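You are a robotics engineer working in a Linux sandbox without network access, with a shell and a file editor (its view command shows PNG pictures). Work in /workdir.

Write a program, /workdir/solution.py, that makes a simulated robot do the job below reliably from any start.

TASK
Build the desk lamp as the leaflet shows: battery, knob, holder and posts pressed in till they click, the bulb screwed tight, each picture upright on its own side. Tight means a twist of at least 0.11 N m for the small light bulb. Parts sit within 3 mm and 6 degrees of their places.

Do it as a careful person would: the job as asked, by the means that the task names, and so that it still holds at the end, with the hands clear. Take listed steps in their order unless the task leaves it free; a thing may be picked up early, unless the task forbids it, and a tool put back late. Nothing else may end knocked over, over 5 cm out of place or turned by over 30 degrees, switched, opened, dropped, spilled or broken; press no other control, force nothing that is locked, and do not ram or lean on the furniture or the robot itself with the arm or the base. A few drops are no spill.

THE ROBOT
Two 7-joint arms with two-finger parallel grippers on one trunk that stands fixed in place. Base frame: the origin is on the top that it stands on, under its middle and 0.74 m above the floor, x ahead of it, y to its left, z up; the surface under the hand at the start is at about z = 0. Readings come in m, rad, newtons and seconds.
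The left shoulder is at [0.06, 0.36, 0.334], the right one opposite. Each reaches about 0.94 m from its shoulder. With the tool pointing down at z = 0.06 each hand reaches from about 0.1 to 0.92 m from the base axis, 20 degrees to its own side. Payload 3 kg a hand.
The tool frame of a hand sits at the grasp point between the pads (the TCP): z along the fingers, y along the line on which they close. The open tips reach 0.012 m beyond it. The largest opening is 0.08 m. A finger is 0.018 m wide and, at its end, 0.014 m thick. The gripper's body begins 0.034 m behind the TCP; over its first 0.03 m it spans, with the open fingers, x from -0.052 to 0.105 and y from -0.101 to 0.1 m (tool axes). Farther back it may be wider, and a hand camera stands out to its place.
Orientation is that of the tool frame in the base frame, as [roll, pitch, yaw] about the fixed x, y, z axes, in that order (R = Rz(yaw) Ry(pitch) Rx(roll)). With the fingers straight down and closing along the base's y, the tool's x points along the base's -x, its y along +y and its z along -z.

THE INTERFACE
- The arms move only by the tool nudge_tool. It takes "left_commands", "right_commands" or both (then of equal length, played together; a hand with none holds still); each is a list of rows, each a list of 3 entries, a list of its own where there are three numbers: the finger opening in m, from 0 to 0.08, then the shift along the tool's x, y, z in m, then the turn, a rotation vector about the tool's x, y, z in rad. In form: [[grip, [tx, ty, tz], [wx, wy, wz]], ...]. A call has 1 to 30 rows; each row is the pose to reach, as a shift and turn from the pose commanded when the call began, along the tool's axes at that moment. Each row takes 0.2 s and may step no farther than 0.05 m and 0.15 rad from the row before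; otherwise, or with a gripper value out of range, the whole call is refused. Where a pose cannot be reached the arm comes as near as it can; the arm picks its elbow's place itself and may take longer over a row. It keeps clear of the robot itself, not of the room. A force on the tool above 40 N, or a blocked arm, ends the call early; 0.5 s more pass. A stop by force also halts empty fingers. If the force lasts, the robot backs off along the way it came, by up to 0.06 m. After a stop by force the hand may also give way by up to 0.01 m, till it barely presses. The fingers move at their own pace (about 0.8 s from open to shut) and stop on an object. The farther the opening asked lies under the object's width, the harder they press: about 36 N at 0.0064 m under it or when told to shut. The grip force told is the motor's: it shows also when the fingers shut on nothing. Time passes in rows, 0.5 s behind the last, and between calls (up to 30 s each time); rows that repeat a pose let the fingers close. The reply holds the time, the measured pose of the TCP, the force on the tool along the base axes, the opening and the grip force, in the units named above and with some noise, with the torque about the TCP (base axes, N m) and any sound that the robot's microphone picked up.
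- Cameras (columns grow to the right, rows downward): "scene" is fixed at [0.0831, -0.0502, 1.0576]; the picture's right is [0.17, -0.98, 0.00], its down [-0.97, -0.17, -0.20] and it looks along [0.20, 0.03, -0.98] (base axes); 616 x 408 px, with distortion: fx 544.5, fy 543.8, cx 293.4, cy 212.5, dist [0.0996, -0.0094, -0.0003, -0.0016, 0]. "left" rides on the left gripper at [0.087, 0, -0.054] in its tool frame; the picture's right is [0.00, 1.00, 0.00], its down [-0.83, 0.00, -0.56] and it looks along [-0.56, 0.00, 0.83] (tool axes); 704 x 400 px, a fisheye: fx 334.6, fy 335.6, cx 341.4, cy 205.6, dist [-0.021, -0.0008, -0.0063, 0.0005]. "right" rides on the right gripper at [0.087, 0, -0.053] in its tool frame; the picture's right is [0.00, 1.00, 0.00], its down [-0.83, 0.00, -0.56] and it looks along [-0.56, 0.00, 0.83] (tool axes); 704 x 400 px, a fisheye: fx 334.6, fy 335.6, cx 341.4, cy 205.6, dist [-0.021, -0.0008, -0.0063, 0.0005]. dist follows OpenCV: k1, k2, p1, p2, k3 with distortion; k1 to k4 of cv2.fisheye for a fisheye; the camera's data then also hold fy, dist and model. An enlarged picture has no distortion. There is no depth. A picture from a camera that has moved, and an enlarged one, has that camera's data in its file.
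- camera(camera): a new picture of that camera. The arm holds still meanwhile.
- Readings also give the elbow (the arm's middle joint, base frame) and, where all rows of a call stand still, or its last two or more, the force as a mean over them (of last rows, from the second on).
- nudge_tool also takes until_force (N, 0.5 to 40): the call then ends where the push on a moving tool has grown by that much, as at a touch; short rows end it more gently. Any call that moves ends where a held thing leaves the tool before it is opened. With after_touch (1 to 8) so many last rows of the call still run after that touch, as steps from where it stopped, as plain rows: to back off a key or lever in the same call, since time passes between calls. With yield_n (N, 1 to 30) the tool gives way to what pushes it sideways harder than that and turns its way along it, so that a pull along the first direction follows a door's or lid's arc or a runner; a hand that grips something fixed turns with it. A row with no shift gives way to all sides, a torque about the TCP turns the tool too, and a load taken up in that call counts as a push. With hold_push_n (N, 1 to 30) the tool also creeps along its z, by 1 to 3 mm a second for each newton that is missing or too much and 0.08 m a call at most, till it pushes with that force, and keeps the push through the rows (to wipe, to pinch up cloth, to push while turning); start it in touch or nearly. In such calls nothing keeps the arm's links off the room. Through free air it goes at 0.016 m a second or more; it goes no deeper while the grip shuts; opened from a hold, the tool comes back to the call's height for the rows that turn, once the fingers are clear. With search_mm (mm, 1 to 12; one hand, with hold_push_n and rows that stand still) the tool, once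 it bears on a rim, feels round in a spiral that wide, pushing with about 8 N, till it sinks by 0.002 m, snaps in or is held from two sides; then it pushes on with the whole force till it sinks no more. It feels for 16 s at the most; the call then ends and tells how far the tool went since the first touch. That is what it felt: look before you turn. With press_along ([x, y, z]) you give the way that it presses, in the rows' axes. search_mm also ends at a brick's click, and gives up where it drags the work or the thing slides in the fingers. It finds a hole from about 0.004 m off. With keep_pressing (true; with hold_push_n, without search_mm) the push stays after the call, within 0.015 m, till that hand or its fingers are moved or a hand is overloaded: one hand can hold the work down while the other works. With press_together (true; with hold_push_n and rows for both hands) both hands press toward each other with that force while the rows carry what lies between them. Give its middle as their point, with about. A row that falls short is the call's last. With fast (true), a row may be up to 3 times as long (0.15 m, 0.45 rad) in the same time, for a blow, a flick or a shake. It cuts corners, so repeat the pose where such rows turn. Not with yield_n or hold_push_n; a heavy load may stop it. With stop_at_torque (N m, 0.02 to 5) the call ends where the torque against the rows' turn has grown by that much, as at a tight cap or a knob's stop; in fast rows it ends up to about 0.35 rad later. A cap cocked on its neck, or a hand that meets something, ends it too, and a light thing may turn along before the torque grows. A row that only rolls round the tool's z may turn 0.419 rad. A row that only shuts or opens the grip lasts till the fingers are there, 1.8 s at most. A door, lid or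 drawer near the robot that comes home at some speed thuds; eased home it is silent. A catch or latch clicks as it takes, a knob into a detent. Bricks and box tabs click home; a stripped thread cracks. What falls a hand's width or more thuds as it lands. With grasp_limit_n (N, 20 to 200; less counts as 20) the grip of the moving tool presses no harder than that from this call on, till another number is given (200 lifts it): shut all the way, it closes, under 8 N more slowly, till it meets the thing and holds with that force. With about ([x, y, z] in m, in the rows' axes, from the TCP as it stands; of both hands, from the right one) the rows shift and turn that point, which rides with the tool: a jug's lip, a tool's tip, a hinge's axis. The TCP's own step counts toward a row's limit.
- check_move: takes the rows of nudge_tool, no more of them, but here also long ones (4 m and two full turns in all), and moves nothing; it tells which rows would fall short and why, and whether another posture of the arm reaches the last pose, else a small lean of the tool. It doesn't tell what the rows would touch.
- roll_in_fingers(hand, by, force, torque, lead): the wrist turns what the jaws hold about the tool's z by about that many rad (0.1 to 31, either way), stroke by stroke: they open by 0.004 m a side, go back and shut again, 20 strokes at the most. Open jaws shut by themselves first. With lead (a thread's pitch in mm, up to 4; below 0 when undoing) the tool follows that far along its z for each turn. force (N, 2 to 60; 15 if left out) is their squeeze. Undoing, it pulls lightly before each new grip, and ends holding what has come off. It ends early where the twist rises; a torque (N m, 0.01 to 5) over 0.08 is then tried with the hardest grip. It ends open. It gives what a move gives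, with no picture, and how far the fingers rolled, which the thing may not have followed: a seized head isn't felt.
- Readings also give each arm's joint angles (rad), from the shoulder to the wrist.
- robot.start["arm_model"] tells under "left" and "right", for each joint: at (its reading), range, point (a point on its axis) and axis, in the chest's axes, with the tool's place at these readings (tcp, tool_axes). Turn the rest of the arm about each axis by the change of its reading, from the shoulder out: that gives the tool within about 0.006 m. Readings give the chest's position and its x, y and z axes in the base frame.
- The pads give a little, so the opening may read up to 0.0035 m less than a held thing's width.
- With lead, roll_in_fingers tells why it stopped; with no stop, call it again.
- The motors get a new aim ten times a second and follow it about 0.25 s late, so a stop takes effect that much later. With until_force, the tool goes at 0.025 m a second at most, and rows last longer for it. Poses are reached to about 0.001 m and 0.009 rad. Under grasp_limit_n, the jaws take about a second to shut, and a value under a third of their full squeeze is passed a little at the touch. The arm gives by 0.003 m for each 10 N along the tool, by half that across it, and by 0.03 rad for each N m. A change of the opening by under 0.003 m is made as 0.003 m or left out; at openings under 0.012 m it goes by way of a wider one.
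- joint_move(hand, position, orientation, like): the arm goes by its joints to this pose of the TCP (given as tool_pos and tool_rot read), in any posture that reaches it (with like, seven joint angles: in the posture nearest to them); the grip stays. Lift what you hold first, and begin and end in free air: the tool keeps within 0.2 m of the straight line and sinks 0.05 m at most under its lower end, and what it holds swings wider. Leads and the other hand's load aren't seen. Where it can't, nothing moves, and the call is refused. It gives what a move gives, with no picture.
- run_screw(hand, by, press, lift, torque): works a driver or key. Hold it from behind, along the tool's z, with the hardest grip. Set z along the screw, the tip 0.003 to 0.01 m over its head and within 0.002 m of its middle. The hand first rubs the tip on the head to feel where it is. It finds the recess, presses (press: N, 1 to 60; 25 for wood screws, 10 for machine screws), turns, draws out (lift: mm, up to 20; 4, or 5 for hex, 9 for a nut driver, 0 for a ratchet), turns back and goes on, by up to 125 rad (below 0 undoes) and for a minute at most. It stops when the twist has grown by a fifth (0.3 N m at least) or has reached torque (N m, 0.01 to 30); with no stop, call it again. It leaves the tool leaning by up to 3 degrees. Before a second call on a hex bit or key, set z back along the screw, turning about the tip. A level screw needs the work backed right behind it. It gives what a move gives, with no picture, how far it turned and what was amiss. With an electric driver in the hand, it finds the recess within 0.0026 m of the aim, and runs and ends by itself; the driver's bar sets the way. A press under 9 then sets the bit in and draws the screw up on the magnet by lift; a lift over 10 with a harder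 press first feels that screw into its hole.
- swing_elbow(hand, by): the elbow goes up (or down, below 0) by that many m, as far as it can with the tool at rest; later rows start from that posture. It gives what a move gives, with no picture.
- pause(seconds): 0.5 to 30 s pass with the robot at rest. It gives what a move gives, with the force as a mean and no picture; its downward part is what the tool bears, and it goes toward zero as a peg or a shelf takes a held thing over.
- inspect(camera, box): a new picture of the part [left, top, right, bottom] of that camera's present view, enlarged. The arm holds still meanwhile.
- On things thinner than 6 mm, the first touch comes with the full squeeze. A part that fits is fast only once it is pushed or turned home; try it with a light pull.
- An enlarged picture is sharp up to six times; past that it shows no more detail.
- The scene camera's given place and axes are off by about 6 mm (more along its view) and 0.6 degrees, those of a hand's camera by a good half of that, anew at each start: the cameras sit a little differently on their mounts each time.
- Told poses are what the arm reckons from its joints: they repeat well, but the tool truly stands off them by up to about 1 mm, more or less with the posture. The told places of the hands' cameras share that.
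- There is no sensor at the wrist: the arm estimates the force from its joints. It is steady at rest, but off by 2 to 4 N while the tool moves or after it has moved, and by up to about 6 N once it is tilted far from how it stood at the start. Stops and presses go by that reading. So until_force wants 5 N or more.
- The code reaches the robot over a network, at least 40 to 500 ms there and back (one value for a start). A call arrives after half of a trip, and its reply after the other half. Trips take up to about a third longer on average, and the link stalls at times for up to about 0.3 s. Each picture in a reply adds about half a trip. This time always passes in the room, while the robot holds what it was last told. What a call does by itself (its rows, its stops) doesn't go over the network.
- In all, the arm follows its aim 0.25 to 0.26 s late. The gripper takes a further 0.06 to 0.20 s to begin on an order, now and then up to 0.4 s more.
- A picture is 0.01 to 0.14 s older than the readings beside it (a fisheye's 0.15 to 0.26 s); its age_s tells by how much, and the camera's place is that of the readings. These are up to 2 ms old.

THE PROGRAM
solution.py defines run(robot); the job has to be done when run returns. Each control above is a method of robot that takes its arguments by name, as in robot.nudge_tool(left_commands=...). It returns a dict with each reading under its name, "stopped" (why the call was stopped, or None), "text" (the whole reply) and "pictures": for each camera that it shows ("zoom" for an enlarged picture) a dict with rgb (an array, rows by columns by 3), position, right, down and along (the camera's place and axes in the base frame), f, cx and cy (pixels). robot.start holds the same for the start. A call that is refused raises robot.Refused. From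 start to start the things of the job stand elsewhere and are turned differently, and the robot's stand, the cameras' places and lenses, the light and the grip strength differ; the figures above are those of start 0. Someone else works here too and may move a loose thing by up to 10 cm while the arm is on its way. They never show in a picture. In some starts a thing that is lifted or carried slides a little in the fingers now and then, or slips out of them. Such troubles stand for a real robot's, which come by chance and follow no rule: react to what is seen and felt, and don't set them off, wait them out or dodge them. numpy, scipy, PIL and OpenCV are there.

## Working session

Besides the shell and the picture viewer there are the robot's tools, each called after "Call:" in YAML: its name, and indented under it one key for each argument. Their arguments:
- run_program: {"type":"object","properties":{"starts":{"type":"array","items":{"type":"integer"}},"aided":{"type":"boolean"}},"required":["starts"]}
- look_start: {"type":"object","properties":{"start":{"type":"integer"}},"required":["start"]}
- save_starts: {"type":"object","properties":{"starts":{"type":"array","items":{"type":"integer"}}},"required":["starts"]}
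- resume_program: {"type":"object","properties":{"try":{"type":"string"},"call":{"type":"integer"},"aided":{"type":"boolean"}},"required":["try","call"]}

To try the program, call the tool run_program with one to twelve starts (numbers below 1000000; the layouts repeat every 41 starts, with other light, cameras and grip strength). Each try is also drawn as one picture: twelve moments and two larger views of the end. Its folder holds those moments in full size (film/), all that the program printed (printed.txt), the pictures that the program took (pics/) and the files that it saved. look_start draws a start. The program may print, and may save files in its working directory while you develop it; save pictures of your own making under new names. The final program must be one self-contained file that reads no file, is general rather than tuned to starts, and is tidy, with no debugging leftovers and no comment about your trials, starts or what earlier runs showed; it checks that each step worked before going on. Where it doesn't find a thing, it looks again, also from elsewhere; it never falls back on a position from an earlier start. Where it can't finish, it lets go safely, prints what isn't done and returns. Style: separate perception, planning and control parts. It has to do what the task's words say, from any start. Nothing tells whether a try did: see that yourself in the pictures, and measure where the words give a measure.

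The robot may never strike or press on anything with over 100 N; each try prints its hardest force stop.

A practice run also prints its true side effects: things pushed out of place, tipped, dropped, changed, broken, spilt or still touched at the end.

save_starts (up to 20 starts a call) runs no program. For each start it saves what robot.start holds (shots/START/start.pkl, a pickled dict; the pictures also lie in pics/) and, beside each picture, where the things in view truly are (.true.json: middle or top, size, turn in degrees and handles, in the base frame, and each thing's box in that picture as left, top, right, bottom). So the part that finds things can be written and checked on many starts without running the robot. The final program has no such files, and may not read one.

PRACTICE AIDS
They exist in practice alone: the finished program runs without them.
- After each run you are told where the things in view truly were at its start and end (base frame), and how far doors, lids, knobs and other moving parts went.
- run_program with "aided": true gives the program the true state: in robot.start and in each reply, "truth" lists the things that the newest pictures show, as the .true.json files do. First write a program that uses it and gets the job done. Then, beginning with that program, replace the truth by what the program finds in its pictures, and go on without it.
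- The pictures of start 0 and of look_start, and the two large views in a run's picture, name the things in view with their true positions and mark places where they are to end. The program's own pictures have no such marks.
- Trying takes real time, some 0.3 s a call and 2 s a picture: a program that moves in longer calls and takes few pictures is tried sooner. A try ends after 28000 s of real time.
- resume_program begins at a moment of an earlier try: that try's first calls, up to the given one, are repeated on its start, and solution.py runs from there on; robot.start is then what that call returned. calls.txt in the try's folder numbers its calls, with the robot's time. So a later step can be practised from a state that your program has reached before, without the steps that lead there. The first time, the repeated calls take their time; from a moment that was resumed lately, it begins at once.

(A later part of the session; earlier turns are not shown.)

```bash
cd /workdir/dev; cat p5_plan.py
```

```text
# ======================================================================================
# Planning: the robot's body, the room it has, postures and routes
# ======================================================================================

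def spheres(first, last, radius, count):
    """A row of spheres (x, y, z, radius) from one point to another, given in mm."""
    return np.c_[np.linspace(first, last, count), np.full(count, radius)] * MM


def finger_spheres(opening):
    one = np.vstack([spheres((x, y, 7), (x, y, -6), 5, 3) for x in (-4.2, 4.2) for y in (5, 9)]
                    + [spheres((x, 15, -14), (x, 21, -33), 7, 4) for x in (-4, 4)])
    one[:, 1] += opening / 2
    return np.vstack([one, one * (1, -1, 1, 1)])


PALM_SPHERES = np.vstack(
    [spheres((x, -91, -47), (x, 91, -47), 14, 15) for x in (-7, 7)]
    + [spheres((0, -83, z), (0, 83, z), 24, 9) for z in (-62, -84)]
    + [spheres((-41, y, -60), (-41, y, -79), 14, 3) for y in (-6, 6)]
    + [spheres((88, y, -55), (95, y, -62), 21, 2) for y in (-3, 3)]
    + [spheres((30, 0, -94), (72, 0, -71), 10, 5), spheres((0, -76, -122), (0, 76, -122), 30, 7),
       spheres((0, 0, -135), (0, 0, -240), 50, 5)])


def hand_spheres(opening):
    return np.vstack([finger_spheres(opening), PALM_SPHERES])


def thing_spheres(thing):
    """Spheres that fill a thing's bulk."""
    parts = []
    for corners in thing.shape.bulk:
        low, high = corners.min(0), corners.max(0)
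        radius = (high - low).min() / 2
        grid = [np.linspace(a + radius, b - radius, 1 + math.ceil((b - a - 2 * radius) / max(radius, 0.012) - 1e-6))
                for a, b in zip(low, high)]
        centres = apply(thing.pose, np.stack(np.meshgrid(*grid), -1).reshape(-1, 3))
        parts.append(np.c_[centres, np.full(len(centres), 1.2 * radius)])
    return np.vstack(parts)


def carry(poses, balls):
    """Spheres given in a frame, for each of that frame's poses: n x spheres x 4."""
    centres = balls[:, :3] @ poses[:, :3, :3].transpose(0, 2, 1) + poses[:, None, :3, 3]
    return np.concatenate([centres, np.broadcast_to(balls[:, 3:], centres.shape[:2] + (1,))], 2)


def room_to_boxes(balls, boxes, enough=0.05):
    """For each set of spheres the least distance to the boxes (pose, corners), up to `enough`."""
    flat = balls.reshape(-1, 4)
    low, high = flat[:, :3] - flat[:, 3:] - enough, flat[:, :3] + flat[:, 3:] + enough
    room = np.full(len(flat), enough)
    for pose, corners in boxes:
        placed = apply(pose, corners)
        near = np.flatnonzero(low[:, 2] < placed[:, 2].max())
        near = near[((low[near] < placed.max(0)) & (high[near] > placed.min(0))).all(1)]
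        local = apply(inv(pose), flat[near, :3])
        beyond = np.maximum(corners.min(0) - local, local - corners.max(0))
        distance = np.linalg.norm(np.maximum(beyond, 0), axis=1) + np.minimum(beyond.max(1), 0)
        room[near] = np.minimum(room[near], distance - flat[near, 3])
    return room.reshape(balls.shape[:2]).min(1)


def room_between(a, b):
    """For each pair of sets of spheres (or one set against many) the least distance."""
    square = ((a[..., :3] ** 2).sum(-1)[..., None] + (b[..., :3] ** 2).sum(-1)[..., None, :]
              - 2 * a[..., :3] @ np.swapaxes(b[..., :3], -1, -2))
    return (np.sqrt(np.maximum(square, 0)) - a[..., 3:] - b[..., None, :, 3]).min((-1, -2))


class Chain:
    """Kinematics and bulk of one arm, from the model that the robot tells."""

    ELBOW_ROLLS = (0.0, 0.5, -0.5, 1.0, -1.0)
    JOINT_MARGIN = 0.07

    def __init__(self, start, hand):
        model = start["arm_model"][hand]
        chest = np.array(start["chest position"])
        self.at = np.array(model["at"])
        self.low, self.high = np.array(model["range"]).T
        self.points = np.array(model["point"]) + chest
        self.axes = unit(np.array(model["axis"]))
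        self.tool = shift(*(np.array(model["tcp"]) + chest))
        self.tool[:3, :3] = Rotation.from_matrix(np.array(model["tool_axes"]).T).as_matrix()
        self.cross = np.cross(np.eye(3), self.axes[:, None, :])
        self.shoulder = self.points[0]
        self.link_of, self.balls = self._link_spheres()

    def _link_spheres(self):
        point, axis = self.points, self.axes
        inward = -np.sign(self.shoulder[1]) * axis[5]
        upper = unit(point[2] - point[1])
        fore = axis[4] * np.sign(axis[4] @ (point[4] - point[3]))
        knee = point[4] - fore * (fore @ (point[4] - point[3]))
        rows = [(0, point[1] - 0.065 * axis[1], point[1] + 0.065 * axis[1], 0.07, 3),
                (1, point[1] + 0.08 * upper, point[2] - 0.05 * upper, 0.072, 3),
                (2, point[3] - 0.055 * axis[3], point[3] + 0.055 * axis[3], 0.074, 3),
                (3, knee + 0.04 * fore, knee + 0.19 * fore, 0.074, 3),
                (4, point[4] - 0.17 * fore + 0.045 * inward, point[4] + 0.085 * inward, 0.06, 4),
                (4, point[4] - 0.005 * inward, point[4] + 0.03 * inward, 0.066, 2)]
        return (np.concatenate([np.full(count, link) for link, _, _, _, count in rows]),
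                np.vstack([np.c_[np.linspace(a, b, count), np.full(count, r)] for _, a, b, r, count in rows]))

    def links(self, q):
        """How each of the seven links is displaced at the postures q (n x 7): n x 7 x 4 x 4."""
        angle = (np.atleast_2d(q) - self.at)[..., None, None]
        rot = np.eye(3) + np.sin(angle) * self.cross + (1 - np.cos(angle)) * (self.cross @ self.cross)
        out = np.zeros(angle.shape[:2] + (4, 4))
        out[..., :3, :3] = rot
        out[..., :3, 3] = self.points - (rot @ self.points[..., None])[..., 0]
        out[..., 3, 3] = 1
        for j in range(1, 7):
            out[:, j] = out[:, j - 1] @ out[:, j]
        return out

    def tool_at(self, q):
        return self.links(q)[:, 6] @ self.tool

    def spheres_at(self, q):
        links = self.links(q)[:, self.link_of]
        centres = (links[..., :3, :3] @ self.balls[:, :3, None])[..., 0] + links[..., :3, 3]
        return np.concatenate([centres, np.broadcast_to(self.balls[:, 3:], centres.shape[:2] + (1,))], 2)

    def solve(self, goals, seeds):
        """Postures for the tool poses, from the seeds and with their third joints kept; and which are valid."""
        q = np.array(np.broadcast_to(seeds, (len(goals), 7)))
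        low, high = self.low + self.JOINT_MARGIN, self.high - self.JOINT_MARGIN
        todo = np.arange(len(q))
        for _ in range(25):
            links = self.links(q[todo])
            tool = links[:, 6] @ self.tool
            rot = Rotation.from_matrix(goals[todo, :3, :3] @ tool[:, :3, :3].transpose(0, 2, 1)).as_rotvec()
            miss = np.c_[goals[todo, :3, 3] - tool[:, :3, 3], 0.3 * rot]
            axes = (links[..., :3, :3] @ self.axes[..., None])[..., 0]
            points = (links[..., :3, :3] @ self.points[..., None])[..., 0] + links[..., :3, 3]
            jac = np.concatenate([np.cross(axes, tool[:, None, :3, 3] - points), 0.3 * axes], 2)
            jac[:, 2] = 0
            step = (jac @ np.linalg.solve(jac.transpose(0, 2, 1) @ jac + 1e-4 * np.eye(6), miss[..., None]))[..., 0]
            q[todo] += step * np.minimum(1, 0.5 / (np.abs(step).max(1, keepdims=True) + 1e-9))
            q[:, :6] = np.clip(q[:, :6], low[:6], high[:6])
            todo = todo[np.linalg.norm(miss, axis=1) > 3e-4]
            if not len(todo):
                break
        valid = np.ones(len(q), bool)
        valid[todo] = False
        return q, valid

    def follow(self, paths, roll):
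        """Postures along short tool paths (n x k x 4 x 4) with the given third joint; and which are valid."""
        away = paths[:, 0, :3, 3] - 0.2 * paths[:, 0, :3, 2] - self.shoulder
        q = np.tile([0.0, -0.1, roll, 2.3, 0.0, 0.95, 0.0], (len(paths), 1))
        q[:, 0] = self.axes[0, 2] * np.arctan2(away[:, 1], away[:, 0]) - 0.8 * roll
        twist = self.tool_at(q)[:, :3, :3].transpose(0, 2, 1) @ paths[:, 0, :3, :3]
        q[:, 6] = (self.axes[6] @ self.tool[:3, 2]) * np.arctan2(twist[:, 1, 0] - twist[:, 0, 1],
                                                                 twist[:, 0, 0] + twist[:, 1, 1])
        postures, valid = np.zeros(paths.shape[:2] + (7,)), np.ones(len(paths), bool)
        middle = (self.low[6] + self.high[6]) / 2
        for k in range(paths.shape[1]):
            if valid.any():
                q[valid], valid[valid] = self.solve(paths[valid, k], q[valid])
            if k == 0:
                q[:, 6] = middle + (q[:, 6] - middle + math.pi) % (2 * math.pi) - math.pi
            postures[:, k] = q
        valid &= (np.abs(postures[..., 6] - middle) < self.high[6] - middle - 2 * self.JOINT_MARGIN).all(1)
        return postures, valid & (np.abs(np.diff(postures, axis=1)).max((1, 2), initial=0) < 0.9)

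    def roll_to(self, q, angle):
        """The turn about the tool's z that brings the wrist to an angle from the middle of its range."""
        return angle - (self.axes[6] @ self.tool[:3, 2]) * (q[6] - (self.low[6] + self.high[6]) / 2)

    def strain(self, q):
        """How awkward postures are: near the joints' ends, or with the elbow or wrist rolled."""
        to_end = np.minimum(q - self.low, self.high - q)
        return np.maximum(0, 1 - to_end / 0.4).sum(-1) + 0.5 * np.abs(q[..., 2]) + 0.15 * np.abs(q[..., 4])


class World:
    """Where things are believed to be, by name, and the bounds of the work top.

    `carriers` tells, for a part that sits in the stand, the rack or the base, which of them it moves with;
    `astray` names the things that have to be looked for again."""

    def __init__(self, shoulders):
        self.things, self.carriers, self.astray = {}, {}, set()
        self.right_wall, self.back_wall = -0.52, 0.75
        self.mounts = [box(100, 100, (0, 90)), box((-100, 84), 62, (88, 125)), box((-100, 28), 50, (0, 900)),
                       box((-250, 60), 260, (780, 1000))]
        self.mounts += [b + (x / MM, y / MM, 0) for x, y, _ in shoulders
                        for b in (box((-160, 72), 190, (0, 25)), box((-150, 66), 150, (0, 150)), box(120, 120, (0, 300)))]

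    def put(self, name, thing, carrier=None):
        self.things[name], self.carriers[name] = thing, carrier

    def take(self, name):
        self.things.pop(name, None)
        self.carriers.pop(name, None)

    def riders(self, name):
        return [rider for rider, carrier in self.carriers.items() if carrier == name]

    def move(self, name, pose):
        motion = pose @ inv(self.things[name].pose)
        for each in (name, *self.riders(name)):
            self.things[each] = Thing(self.things[each].shape, motion @ self.things[each].pose)

    def whole(self, name):
        """A thing with all that rides on it."""
        return joined(*[self.things[each] for each in (name, *self.riders(name))])

    def others(self, *names):
        return [thing for name, thing in self.things.items() if name not in names]

    def walls(self):
        return [(np.eye(4), box(4, (self.right_wall - 1, self.right_wall), 4)),
                (np.eye(4), box((self.back_wall, self.back_wall + 1), 4, 4))]

    def boxes(self, skip=()):
        return (self.walls() + [(np.eye(4), b * MM) for b in self.mounts]
                + [(thing.pose, b) for thing in self.others(*skip) for b in thing.shape.bulk])


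@dataclass
class Route:
    """Straight up by `rise`, by the joints through the postures `stops`, then straight down by `fall`."""
    rise: float
    stops: list
    fall: float


class Planner:
    """Judges tool poses and postures for one arm against the world and the other arm."""

    TABLE_GAP, CRUISING = 1.2 * MM, 0.185

    def __init__(self, world, chains):
        self.world, self.chains = world, chains
        self.homes = {hand: chain.follow((shift(0.33, 0.95 * chain.shoulder[1], 0.47) @ FINGERS_DOWN)[None, None], 0.0)[0][0, 0]
                      for hand, chain in chains.items()}

    def hand_room(self, poses, balls, skip=()):
        """The room round a hand at tool poses; below zero where it meets a thing or the table."""
        placed = carry(poses, balls)
        height = (placed[..., 2] - 1.15 * placed[..., 3]).min(1) - self.TABLE_GAP + 0.75 * MM
        return np.where(height < 0, height, room_to_boxes(placed, self.world.boxes(skip)))

    def body(self, hand, q, balls):
        chain = self.chains[hand]
        return np.concatenate([chain.spheres_at(q), carry(chain.tool_at(q), balls)], 1)

    def arm_room(self, hand, q, other):
        """The room round an arm's links and wrist; `other` is the other arm's spheres, or None."""
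        chain = self.chains[hand]
        body = self.body(hand, q, PALM_SPHERES[::2])
        links = body[:, :len(chain.balls)]
        room = np.minimum(room_to_boxes(links[:, chain.link_of >= 2], self.world.boxes()),
                          room_to_boxes(links, self.world.walls()))
        room = np.minimum(room, (links[..., 2] - links[..., 3]).min(1))
        room = np.minimum(room, room_between(body[:, len(chain.balls) - 2:], links[:, chain.link_of <= 1]))
        return room if other is None else np.minimum(room, room_between(body, other) - 0.01)

    def postures(self, hand, paths, other=None):
        """The best postures along each short tool path, and their cost (infinite where there are none)."""
        chain = self.chains[hand]
        best, cost = np.zeros(paths.shape[:2] + (7,)), np.full(len(paths), np.inf)
        for roll in chain.ELBOW_ROLLS:
            todo = np.flatnonzero(cost > 0.5 * abs(roll) + 0.3)
            if not len(todo):
                break
            q, valid = chain.follow(paths[todo], roll)
            todo, q = todo[valid], q[valid]
            if len(todo):
                room = self.arm_room(hand, q.reshape(-1, 7), other).reshape(q.shape[:2]).min(1)
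                price = np.where(room > 0.004, chain.strain(q).max(1) + np.maximum(0, 1 - room / 0.03), np.inf)
                better = price < cost[todo]
                best[todo[better]], cost[todo[better]] = q[better], price[better]
        return best, cost

    def route(self, hand, start, goal, balls, other):
        """A free way between two postures that passes high over the table, or None."""
        chain = self.chains[hand]

        def height(q):
            placed = carry(chain.tool_at(q), balls)
            return (placed[..., 2] - placed[..., 3]).min(1)

        def room(q):
            placed = carry(chain.tool_at(q), balls)
            around = np.minimum(room_to_boxes(placed, self.world.boxes()), room_between(placed, other))
            return np.minimum(around, self.arm_room(hand, q, other) + 0.015)

        def column(q, up_to):
            """How far the tool can rise straight from a posture toward a height, and its posture there."""
            rises = np.arange(0, max(up_to - height(q)[0], 0) + 0.02, 0.02)
            raised, valid = chain.solve(np.array([shift(z=rise) for rise in rises]) @ chain.tool_at(q), q)
            rooms = room(raised)
            valid &= (rooms > min(rooms[0] - 0.003, 0.012)) & (np.abs(raised[:, 6] - q[6]) < 0.3)
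            last = max(int(np.argmin(np.r_[valid, False])) - 1, 0)
            return float(rises[last]), raised[last]

        def free(stops):
            ends = np.array([stops[0], stops[-1]])
            had, floor = room(ends), min(height(ends).min(), self.CRUISING) - 0.03
            for a, b in zip(stops, stops[1:]):
                q = np.linspace(a, b, 3 + int(np.abs((b - a) * (1, 1, 1, 1, 0.6, 0.6, 0.3)).max() / 0.025))
                wanted = np.minimum(0.025, (had - 0.002 + 0.04 * np.abs(q[:, None] - ends).max(2)).min(1))
                if (height(q) < floor).any() or (room(q) < wanted).any():
                    return False
            return True

        if np.abs(goal - start).max() < 0.15 and free([start, goal]):
            return Route(0.0, [goal], 0.0)
        home = self.homes[hand]
        scatter = np.random.default_rng(0).normal(size=(80, 7)) * (0.5, 0.4, 0.3, 0.4, 0.5, 0.4, 0.6)
        detours = np.clip((start + goal + home) / 3 + scatter, chain.low + 0.2, chain.high - 0.2)
        columns = [(column(start, up_to), column(goal, up_to)) for up_to in self.CRUISING + np.array([0, 0.09, 0.18, -0.1])]
        for via in [[], [home], *detours[:, None]]:
            for (rise, first), (fall, last) in columns:
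                if free([first, *via, last]):
                    return Route(rise, [*via, last], fall)
        return None
```

```bash
cd /workdir/dev; cat p6_moves.py p7_control.py
```

```text
# ======================================================================================
# Planning: the parts, how each may be held, and the way from where it lies to its seat
# ======================================================================================

@dataclass
class Grasp:
    """The tool's pose in a part's frame, and the part's width between the pads."""
    pose: np.ndarray
    width: float

    @property
    def opening(self):
        return min(self.width + 0.011, 0.08)


@dataclass
class Part:
    """`seats` are equally right poses on the base; the part first meets its place `entry` above them."""
    name: str
    shape: Shape
    seats: list
    grasps: list
    entry: float
    fit: str = "loose"


def pinches(height, width, turns, pitches, rolls=(0,)):
    """Grasps at a height (mm) on a part's axis: turned about it in steps, pitched away from it and rolled (degrees)."""
    return [Grasp(shift(z=height * MM) @ turn(z=2 * math.pi * k / turns) @ FINGERS_DOWN
                  @ turn(y=math.radians(pitch)) @ turn(z=math.radians(roll)), width * MM)
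            for k in range(turns) for pitch in pitches for roll in rolls]


def seats(x, y, z, turns, yaw=0.0):
    return [flat_pose(x * MM, y * MM, yaw + 2 * math.pi * k / turns, z * MM) for k in range(turns)]


def panel(name, x, y):
    return Part(name, PANELS[name], seats(x, LAMP_AXIS_Y + y, DECK, 2, math.pi / 2 if x else 0.0),
                pinches(100, 3, 2, (0, 15, -15)), 110 * MM, "slide")


SIDEWAYS = (60, 75, 90, 105, 120, -60, -75, -90, -105, -120)
POST_NAMES = [f"post {k + 1}" for k in range(4)]
STEPS = [
    Part("battery", BATTERY, seats(CLIP_X, CONTROLS_Y, DECK, 1), pinches(14, 26.5, 2, (0, 15, -15, 30)), 9 * MM, "click"),
    Part("knob", KNOB, seats(SHAFT_X, CONTROLS_Y, 24.5, 12), pinches(14, 23.6, 12, (0, 25, -20)), 11 * MM, "click"),
    Part("holder", HOLDER, seats(0, LAMP_AXIS_Y, DECK, 4),
         pinches(23, 28, 24, (0,)) + pinches(0, 28, 24, SIDEWAYS) + pinches(13, 28, 24, SIDEWAYS)
         + pinches(7.5, 37, 24, (90,), (90, -90)), 11 * MM, "click"),
    Part("bulb", BULB, seats(0, LAMP_AXIS_Y, DECK + 11.3, 12),
         pinches(46, 35, 12, (0,)) + pinches(7, 13.4, 24, SIDEWAYS) + pinches(43.5, 35, 24, SIDEWAYS, (0, 20, -20)), 15 * MM, "screw"),
    *[Part(name, POST, seats(x, y, DECK, 4), pinches(100, 16, 4, (0, 15, -15)), 11 * MM, "click")
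      for name, (x, y) in zip(POST_NAMES, POST_HOLES)],
    panel("tree", 0, 40), panel("rocket", -40, 0), panel("star", 40, 0), panel("heart", 0, -40),
    Part("roof", ROOF, seats(0, LAMP_AXIS_Y, DECK + 110, 4), pinches(19.5, 18, 12, (0, 25, -20)), 9 * MM)]


@dataclass
class Reach:
    """A way for a hand to bring a grasp to a part's pose: by the joints to `posture`, then straight on."""
    hand: str
    grasp: Grasp
    pose: np.ndarray
    before: np.ndarray
    posture: np.ndarray = None
    cost: float = math.inf

    @property
    def tool(self):
        return self.pose @ self.grasp.pose


def cheapest(reaches):
    return min(reaches, key=lambda reach: reach.cost, default=None)


def camera_pose(target, distance, azimuth, slant):
    """A camera that faces the target along the azimuth, slanted from straight down."""
    return shift(*target) @ turn(z=azimuth) @ turn(y=-slant) @ shift(z=distance) @ FINGERS_DOWN @ turn(z=math.pi / 2)


class Tactics:
    """Chooses grasps, seats, places to hand a part over or to lay it down, and places to look from."""

    STAND_OFF, HOVER = 0.06, 0.035
    LENS = np.array([0.087, 0.0, -0.054])

    def __init__(self, planner):
        self.planner, self.world = planner, planner.world
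        self.parked = {hand: planner.body(hand, planner.homes[hand], hand_spheres(0.08))[0] for hand in HANDS}
        self.tried = []

    def dislike(self, hand, tool):
        """The cost of reaching over to the other arm's side, and of doing again what has failed before."""
        across = -np.sign(self.planner.chains[hand].shoulder[1]) * tool[1, 3]
        repeats = sum(failed.hand == hand and np.abs(failed.tool - tool).max() < 0.05 for failed in self.tried)
        return 10 * max(0.0, across - 0.08) + 1.5 * repeats

    def feasible(self, reaches, skip=(), alone=True):
        """Those of the reaches that are free, with their postures and costs filled in."""
        out = []
        for hand, opening in {(reach.hand, reach.grasp.opening) for reach in reaches}:
            group = [reach for reach in reaches if (reach.hand, reach.grasp.opening) == (hand, opening)]
            paths = np.array([np.linspace(reach.before, reach.tool, 5) for reach in group])
            room = self.planner.hand_room(paths.reshape(-1, 4, 4), hand_spheres(opening), skip).reshape(-1, 5).min(1)
            free = np.flatnonzero(room > 0.5 * MM)
            postures, costs = self.planner.postures(hand, paths[free, ::2], self.parked[OTHER[hand]] if alone else None)
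            for k, posture, cost in zip(free, postures, costs):
                group[k].posture = posture[0]
                group[k].cost = cost + 1.5 * max(0.0, 1 - room[k] / 0.012) + self.dislike(hand, group[k].tool)
            out += [reach for reach in group if math.isfinite(reach.cost)]
        return sorted(out, key=lambda reach: reach.cost)

    def hidden_share(self, reach, shape, skip):
        """How much of the shape at the reach's pose is hidden from the camera at the reach's start."""
        eye, points = apply(reach.before, self.LENS), apply(reach.pose, (shape.corners + shape.middle) / 2)
        hidden = np.zeros(len(points), bool)
        for thing in self.world.others(*skip):
            if np.linalg.norm(thing.middle - eye) < thing.shape.radius + 0.25:
                hidden |= thing.shape.hides(apply(inv(thing.pose), eye), apply(inv(thing.pose), points))
        return hidden.mean()

    def picks(self, part, pose):
        """The ways to take hold of a part that rests at a pose, its fingers drawn back where the table is near."""
        reaches, tips = [], box(18, 1, (0, 12)) * MM
        for grasp in part.grasps:
            tool = pose @ grasp.pose
            if tool[2, 2] > -0.8 or abs(tool[2, 1]) > 0.3:
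                continue
            lowest = apply(tool, tips)[:, 2].min() - abs(tool[2, 1]) * (grasp.opening / 2 + 0.014)
            back = max(0.0, (1.6 * MM - lowest) / -tool[2, 2])
            if back < 0.007:
                grasp = Grasp(grasp.pose @ shift(z=-back), grasp.width)
                reaches += [Reach(hand, grasp, pose, pose @ grasp.pose @ shift(z=-self.STAND_OFF)) for hand in HANDS]
        reaches = self.feasible(reaches, [part.name])
        for reach in reaches:
            reach.cost += 2.5 * lean_of(reach.tool @ FINGERS_DOWN) + 2 * self.hidden_share(reach, part.shape, [part.name])
        return sorted(reaches, key=lambda reach: reach.cost)

    def seatings(self, part, hand, grasps):
        """The ways in which a hand could seat the part, holding it by one of the grasps."""
        upright = [g for g in grasps if lean_of(g.pose @ FINGERS_DOWN) < (0.12 if part.fit == "screw" else 0.6)]
        poses = [self.world.things["base"].pose @ seat for seat in part.seats]
        reaches = self.feasible([Reach(hand, grasp, pose, shift(z=part.entry + self.HOVER) @ pose @ grasp.pose)
                                 for grasp in upright for pose in poses], [part.name])
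        for reach in reaches:
            reach.cost += lean_of(reach.tool @ FINGERS_DOWN)
        return sorted(reaches, key=lambda reach: reach.cost)

    def partners(self, held, grasps):
        """Those grasps that the other hand can come to while the part is held by `held`, with the room left."""
        giver = carry(held.pose[None], hand_spheres(held.opening))[0]
        out = []
        for grasp in grasps:
            path = np.array([grasp.pose @ shift(z=-back) for back in (0, 0.02, self.STAND_OFF)])
            room = room_between(carry(path, hand_spheres(grasp.opening)), giver).min()
            palm_room = room_between(carry(path[:1], PALM_SPHERES), giver).min()
            if room > 1.5 * MM and palm_room > 0.008:
                out.append((grasp, palm_room))
        return out

    def final_grasps(self, part):
        """For each hand, the part's grasps by which it could seat it."""
        return {hand: list({id(r.grasp): r.grasp for r in self.seatings(part, hand, part.grasps)}.values()) for hand in HANDS}

    def pick(self, part, pose, finals):
        """The best way to pick a part up, and how many changes of grasp it will still need."""
        options = []
        for reach in self.picks(part, pose):
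            if options and min(options, key=lambda option: option[0])[0] < reach.cost:
                break
            seating = cheapest(self.seatings(part, reach.hand, [reach.grasp]))
            if seating:
                options.append((reach.cost + seating.cost, 0, reach))
            elif partners := self.partners(reach.grasp, finals[OTHER[reach.hand]]):
                options.append((reach.cost + 4 - 30 * min(max(room for _, room in partners), 0.025), 1, reach))
            elif self.world.carriers.get(part.name) is None:
                options.append((reach.cost + 8, 2, reach))
        _, changes, reach = min(options, key=lambda option: option[0], default=(0, math.inf, None))
        return reach, changes

    def meeting(self, part, giver, held, finals):
        """Where two hands can pass a part: the giver's reach and the taker's, or None."""
        taker = OTHER[giver]
        places = [shift(x, y, z) @ turn(z=yaw) @ turn(y=tilt) for z in (0.17, 0.23, 0.3) for x in (0.3, 0.38, 0.46)
                  for y in (-0.06, 0.06) for yaw in (0, 0.5, -0.5) for tilt in (0, -0.4)]
        partners = self.partners(held, finals[taker])
        for grasp, _ in sorted(partners, key=lambda p: -min(p[1], 0.025) - 0.02 * abs(p[0].pose[:3, 1] @ held.pose[:3, 1]))[:3]:
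            along = {giver: held.pose[:3, 2], taker: grasp.pose[:3, 2]}
            across = unit(along["right"] - along["left"])
            ahead = unit(np.cross(across, 1e-3 * held.pose[:3, 0] - along["right"] - along["left"]))
            frame = shift(*grasp.pose[:3, 3])
            frame[:3, :3] = np.c_[ahead, across, np.cross(ahead, across)]
            pairs = [[Reach(hand, g, place @ inv(frame), place @ inv(frame) @ g.pose @ shift(z=-self.STAND_OFF))
                      for hand, g in ((giver, held), (taker, grasp))] for place in places]
            self.feasible([reach for pair in pairs for reach in pair], [part.name], alone=False)
            for give, take in sorted(pairs, key=lambda pair: pair[0].cost + pair[1].cost + 5 * pair[1].tool[2, 3]):
                if math.isfinite(give.cost + take.cost) and self._apart(give, take):
                    return give, take
        return None

    def _apart(self, *reaches):
        """Whether two arms keep their links off each other at the ends of their reaches."""
        bodies, links = [], []
        for reach in reaches:
            chain = self.planner.chains[reach.hand]
            q = chain.solve(reach.tool[None], reach.posture)[0]
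            bodies.append(self.planner.body(reach.hand, q, PALM_SPHERES))
            links.append(chain.spheres_at(q))
        return min(room_between(links[0], bodies[1])[0], room_between(links[1], bodies[0])[0]) > 0.03

    def resting_place(self, part, hand, held, finals):
        """A free place on the table from which the held part can be taken further, or None."""
        rests = [stance for stance in STANCES[part.shape] if (stance @ held.pose)[2, 2] < -0.8]
        rests = [turn(z=k * math.pi / 4) @ stance for stance in rests[:1] for k in range(8)]
        spots = np.array([(x, y, 0.012, 0.0) for x in np.arange(0.16, 0.58, 0.03) for y in np.arange(-0.3, 0.36, 0.03)])
        room = room_to_boxes(spots[:, None], self.world.boxes([part.name]), 0.2) - part.shape.radius
        merit = np.minimum(room, 0.06) - 0.1 * np.linalg.norm(spots[:, :2] - (0.36, 0.0), axis=1)
        for k in [k for k in np.argsort(-merit) if room[k] > 0.008][:12]:
            poses = [shift(*(spots[k, :2] - apply(rest, part.shape.middle)[:2])) @ rest for rest in rests]
            for reach in self.feasible([Reach(hand, held, pose, shift(z=self.HOVER) @ pose @ held.pose) for pose in poses]):
                if self.pick(part, reach.pose, finals)[1] < 2:
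                    return reach
        return None

    def vantages(self, hand, cameras, mount, balls, other=None):
        """Those camera poses that the hand can take up, as (cost, camera pose, posture)."""
        tools, other = np.array(cameras) @ inv(mount), self.parked[OTHER[hand]] if other is None else other
        free = np.flatnonzero((self.planner.hand_room(tools, balls) > 0.03) & (room_between(carry(tools, balls), other) > 0.05))
        postures, costs = self.planner.postures(hand, tools[free, None], other)
        return [(cost, cameras[k], q[0]) for k, q, cost in zip(free, postures, costs) if math.isfinite(cost)]


# ======================================================================================
# Control: moving the arms and taking pictures
# ======================================================================================

class Setback(Exception):
    """A step didn't work; it may be tried again."""


class Lost(Setback):
    """The named thing isn't where it was believed to be."""

    def __init__(self, name, how="isn't where it was"):
        super().__init__(f"the {name} {how}")
        self.name = name


class Link:
    """The connection to the robot, with its latest readings."""

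    def __init__(self, robot):
        self.robot, self.reading = robot, robot.start
        self.at_rest = True

    def act(self, control, **arguments):
        try:
            self.reading = getattr(self.robot, control)(**arguments)
        except self.robot.Refused as refusal:
            raise Setback(f"{control} was refused: {refusal}") from refusal
        self.at_rest = control == "pause"
        return self.reading

    def rest(self):
        if not self.at_rest:
            self.act("pause", seconds=0.5)


@dataclass
class Outcome:
    stopped: bool
    clicked: bool


class Arm:
    """One arm. `aim` is the tool pose from which the robot counts its rows.

    `part` is what it holds, and `load` that part's shape and pose in the tool frame."""

    WIDE, EMPTY = 0.08, 1.0 * MM

    def __init__(self, link, hand, chain):
        self.link, self.hand, self.chain = link, hand, chain
        self.aim, self.grip = self.pose, self.WIDE
        self.part, self.load, self.held_width = None, None, 0.0

    def read(self, name):
        return self.link.reading[f"{self.hand}_{name}"]

    @property
    def pose(self):
        pose = shift(*self.read("tool_pos"))
        pose[:3, :3] = Rotation.from_euler("xyz", self.read("tool_rot")).as_matrix()
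        return pose

    @property
    def joints(self):
        return np.array(self.read("joint angles"))

    @property
    def width(self):
        return self.read("grip_width")

    @property
    def held(self):
        """The load in the room's frame."""
        return Thing(self.load.shape, self.pose @ self.load.pose)

    @property
    def bulk(self):
        balls = hand_spheres(self.width)
        return balls if self.load is None else np.vstack([balls, thing_spheres(self.load)])

    @property
    def fingers(self):
        return [Thing(FINGER, self.pose @ turn(z=side) @ shift(y=self.width / 2)) for side in (0, math.pi)]

    def hold(self, part, pose):
        self.part, self.load, self.held_width = part, Thing(part.shape, pose), self.width

    def forget_load(self):
        self.part = self.load = None

    def _check(self, reply, may_stop):
        """Makes sure after a move that the load is still there and that nothing stopped the arm unasked."""
        if self.part and self.width < max(self.held_width - 0.003, self.EMPTY):
            self.link.act("pause", seconds=1.0)
            self.held_width, name = self.width, self.part.name
            if self.width < self.EMPTY:
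                self.forget_load()
                raise Lost(name, "slipped out of the fingers")
        if reply["stopped"] and not may_stop:
            raise Setback(reply["stopped"])

    def play(self, poses, **options):
        """Runs the tool through the poses, one row each; tells whether it stopped short and whether something clicked."""
        heard = ""
        for first in range(0, len(poses), 30):
            batch = poses[first:first + 30]
            steps = [step_of(inv(self.aim) @ pose) for pose in batch]
            rows = [[self.grip, step[:3].tolist(), step[3:].tolist()] for step in steps]
            reply = self.link.act("nudge_tool", **{f"{self.hand}_commands": rows}, **options)
            self.aim = self.pose if reply["stopped"] else batch[-1]
            self._check(reply, "until_force" in options or "stop_at_torque" in options)
            heard += str(reply.get("heard") or "")
            if reply["stopped"]:
                break
        return Outcome(bool(reply["stopped"]), "snap" in heard or "click" in heard)

    def glide(self, goal, step=0.025, **options):
        """Takes the tool straight to a pose, by `step` a row."""
        move = step_of(inv(self.aim) @ goal)
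        count = max(1, math.ceil(np.linalg.norm(move[:3]) / step), math.ceil(np.linalg.norm(move[3:]) / 0.1))
        return self.play([self.aim @ step_pose(move * k / count) for k in range(1, count + 1)], **options)

    def rise(self, height, step=0.025):
        self.glide(shift(z=height) @ self.aim, step)

    def steer(self, goal, step=0.025, **options):
        """Glides from where the tool is measured to be, which takes out what it lags behind its aim."""
        self.link.rest()
        self.aim = self.pose
        return self.glide(goal, step, **options)

    def relax(self):
        """Takes off whatever push the tool is left with."""
        self.link.rest()
        self.glide(self.pose)

    def set_grip(self, opening, **options):
        self.grip = float(np.clip(opening, 0, self.WIDE))
        return self.play([self.aim], **options)

    def swing(self, stops):
        """Goes by the joints through the postures, in legs short enough to stay on the planned way."""
        for stop in stops:
            start = self.joints
            legs = math.ceil(np.abs((stop - start) * (1, 1, 1, 1, 0.7, 0.7, 0.3)).max() / 0.9)
            for q in np.linspace(start, stop, legs + 1)[1:]:
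                goal = self.chain.tool_at(q)[0]
                reply = self.link.act("joint_move", hand=self.hand, position=goal[:3, 3].tolist(), like=q.tolist(),
                                      orientation=Rotation.from_matrix(goal[:3, :3]).as_euler("xyz").tolist())
                self.aim = self.pose if reply["stopped"] else goal
                self._check(reply, False)


class Eye:
    """A hand's camera. `mount` is its pose in the tool frame, put right by calibration."""

    def __init__(self, link, arm):
        self.link, self.arm = link, arm
        self.lens = link.robot.start["pictures"][arm.hand]
        told = shift(*self.lens["position"])
        told[:3, :3] = Rotation.from_matrix(np.c_[self.lens["right"], self.lens["down"], self.lens["along"]]).as_matrix()
        self.mount, self.balance = inv(arm.pose) @ told, None

    def box_round(self, points, margin):
        """The part of the fisheye picture that shows the points (camera frame), with a margin in px."""
        lens, across = self.lens, np.linalg.norm(points[:, :2], axis=1, keepdims=True)
        angle = np.arctan2(across, points[:, 2:])
        bent = angle * (1 + sum(k * angle ** (2 * n + 2) for n, k in enumerate(lens["dist"])))
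        pixels = points[:, :2] / np.maximum(across, 1e-9) * bent * (lens["f"], lens["fy"]) + (lens["cx"], lens["cy"])
        size = np.array(lens["rgb"].shape[1::-1])
        low = np.clip(pixels.min(0) - margin, size * (0.15, 0), size * (0.85, 1) - 60)
        high = np.clip(pixels.max(0) + margin, low + 60, size * (0.85, 1))
        return [int(v) for v in (*low, *high)]

    def snap(self, points, other):
        """A view of the given points of the room, or a wide one; the other arm's hand may be in the way."""
        self.link.rest()
        pose = self.arm.pose @ self.mount
        seen = box(1.4, 1.4, (1, 1)) if points is None else apply(inv(pose), points)
        picture = self.link.robot.inspect(camera=self.arm.hand, box=self.box_round(seen, 12))["pictures"]["zoom"]
        view = View(picture, pose, self.balance, [*self.arm.fingers, *other.fingers, Thing(PALM, other.pose)])
        self.balance = view.balance
        return view


class Crew:
    """Both arms with their cameras, and what they know of the room."""

    BUMP = 10.0

    def __init__(self, robot):
        self.link = Link(robot)
        chains = {hand: Chain(robot.start, hand) for hand in HANDS}
        self.arms = {hand: Arm(self.link, hand, chains[hand]) for hand in HANDS}
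        self.eyes = {hand: Eye(self.link, self.arms[hand]) for hand in HANDS}
        self.world = World([chain.shoulder for chain in chains.values()])
        self.planner = Planner(self.world, chains)
        self.tactics = Tactics(self.planner)

    def body(self, hand):
        return self.planner.body(hand, self.arms[hand].joints, self.arms[hand].bulk)[0]

    def travel(self, hand, posture, alone=True):
        """Takes an arm to a posture along a free route; with `alone`, the other arm is parked first."""
        arm, other = self.arms[hand], self.arms[OTHER[hand]]
        if alone:
            self.park(other.hand)
        if np.abs(arm.joints - posture).max() < 0.04:
            return
        route = self.planner.route(hand, arm.joints, posture, arm.bulk, self.body(other.hand))
        if route is None:
            raise Setback(f"the {hand} arm finds no free way")
        if route.rise:
            arm.rise(route.rise, 0.03)
        arm.swing(route.stops)
        if route.fall and arm.glide(shift(z=-route.fall) @ arm.aim, until_force=self.BUMP).stopped:
            arm.rise(0.04)
            raise Setback(f"the {hand} hand met something on its way down")

    def park(self, hand):
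        self.travel(hand, self.planner.homes[hand], alone=False)

    def look(self, hand, points=None):
        return self.eyes[hand].snap(points, self.arms[OTHER[hand]])

    def vantages(self, hand, cameras, alone=True):
        other = None if alone else self.body(OTHER[hand])
        return self.tactics.vantages(hand, cameras, self.eyes[hand].mount, self.arms[hand].bulk, other)
```

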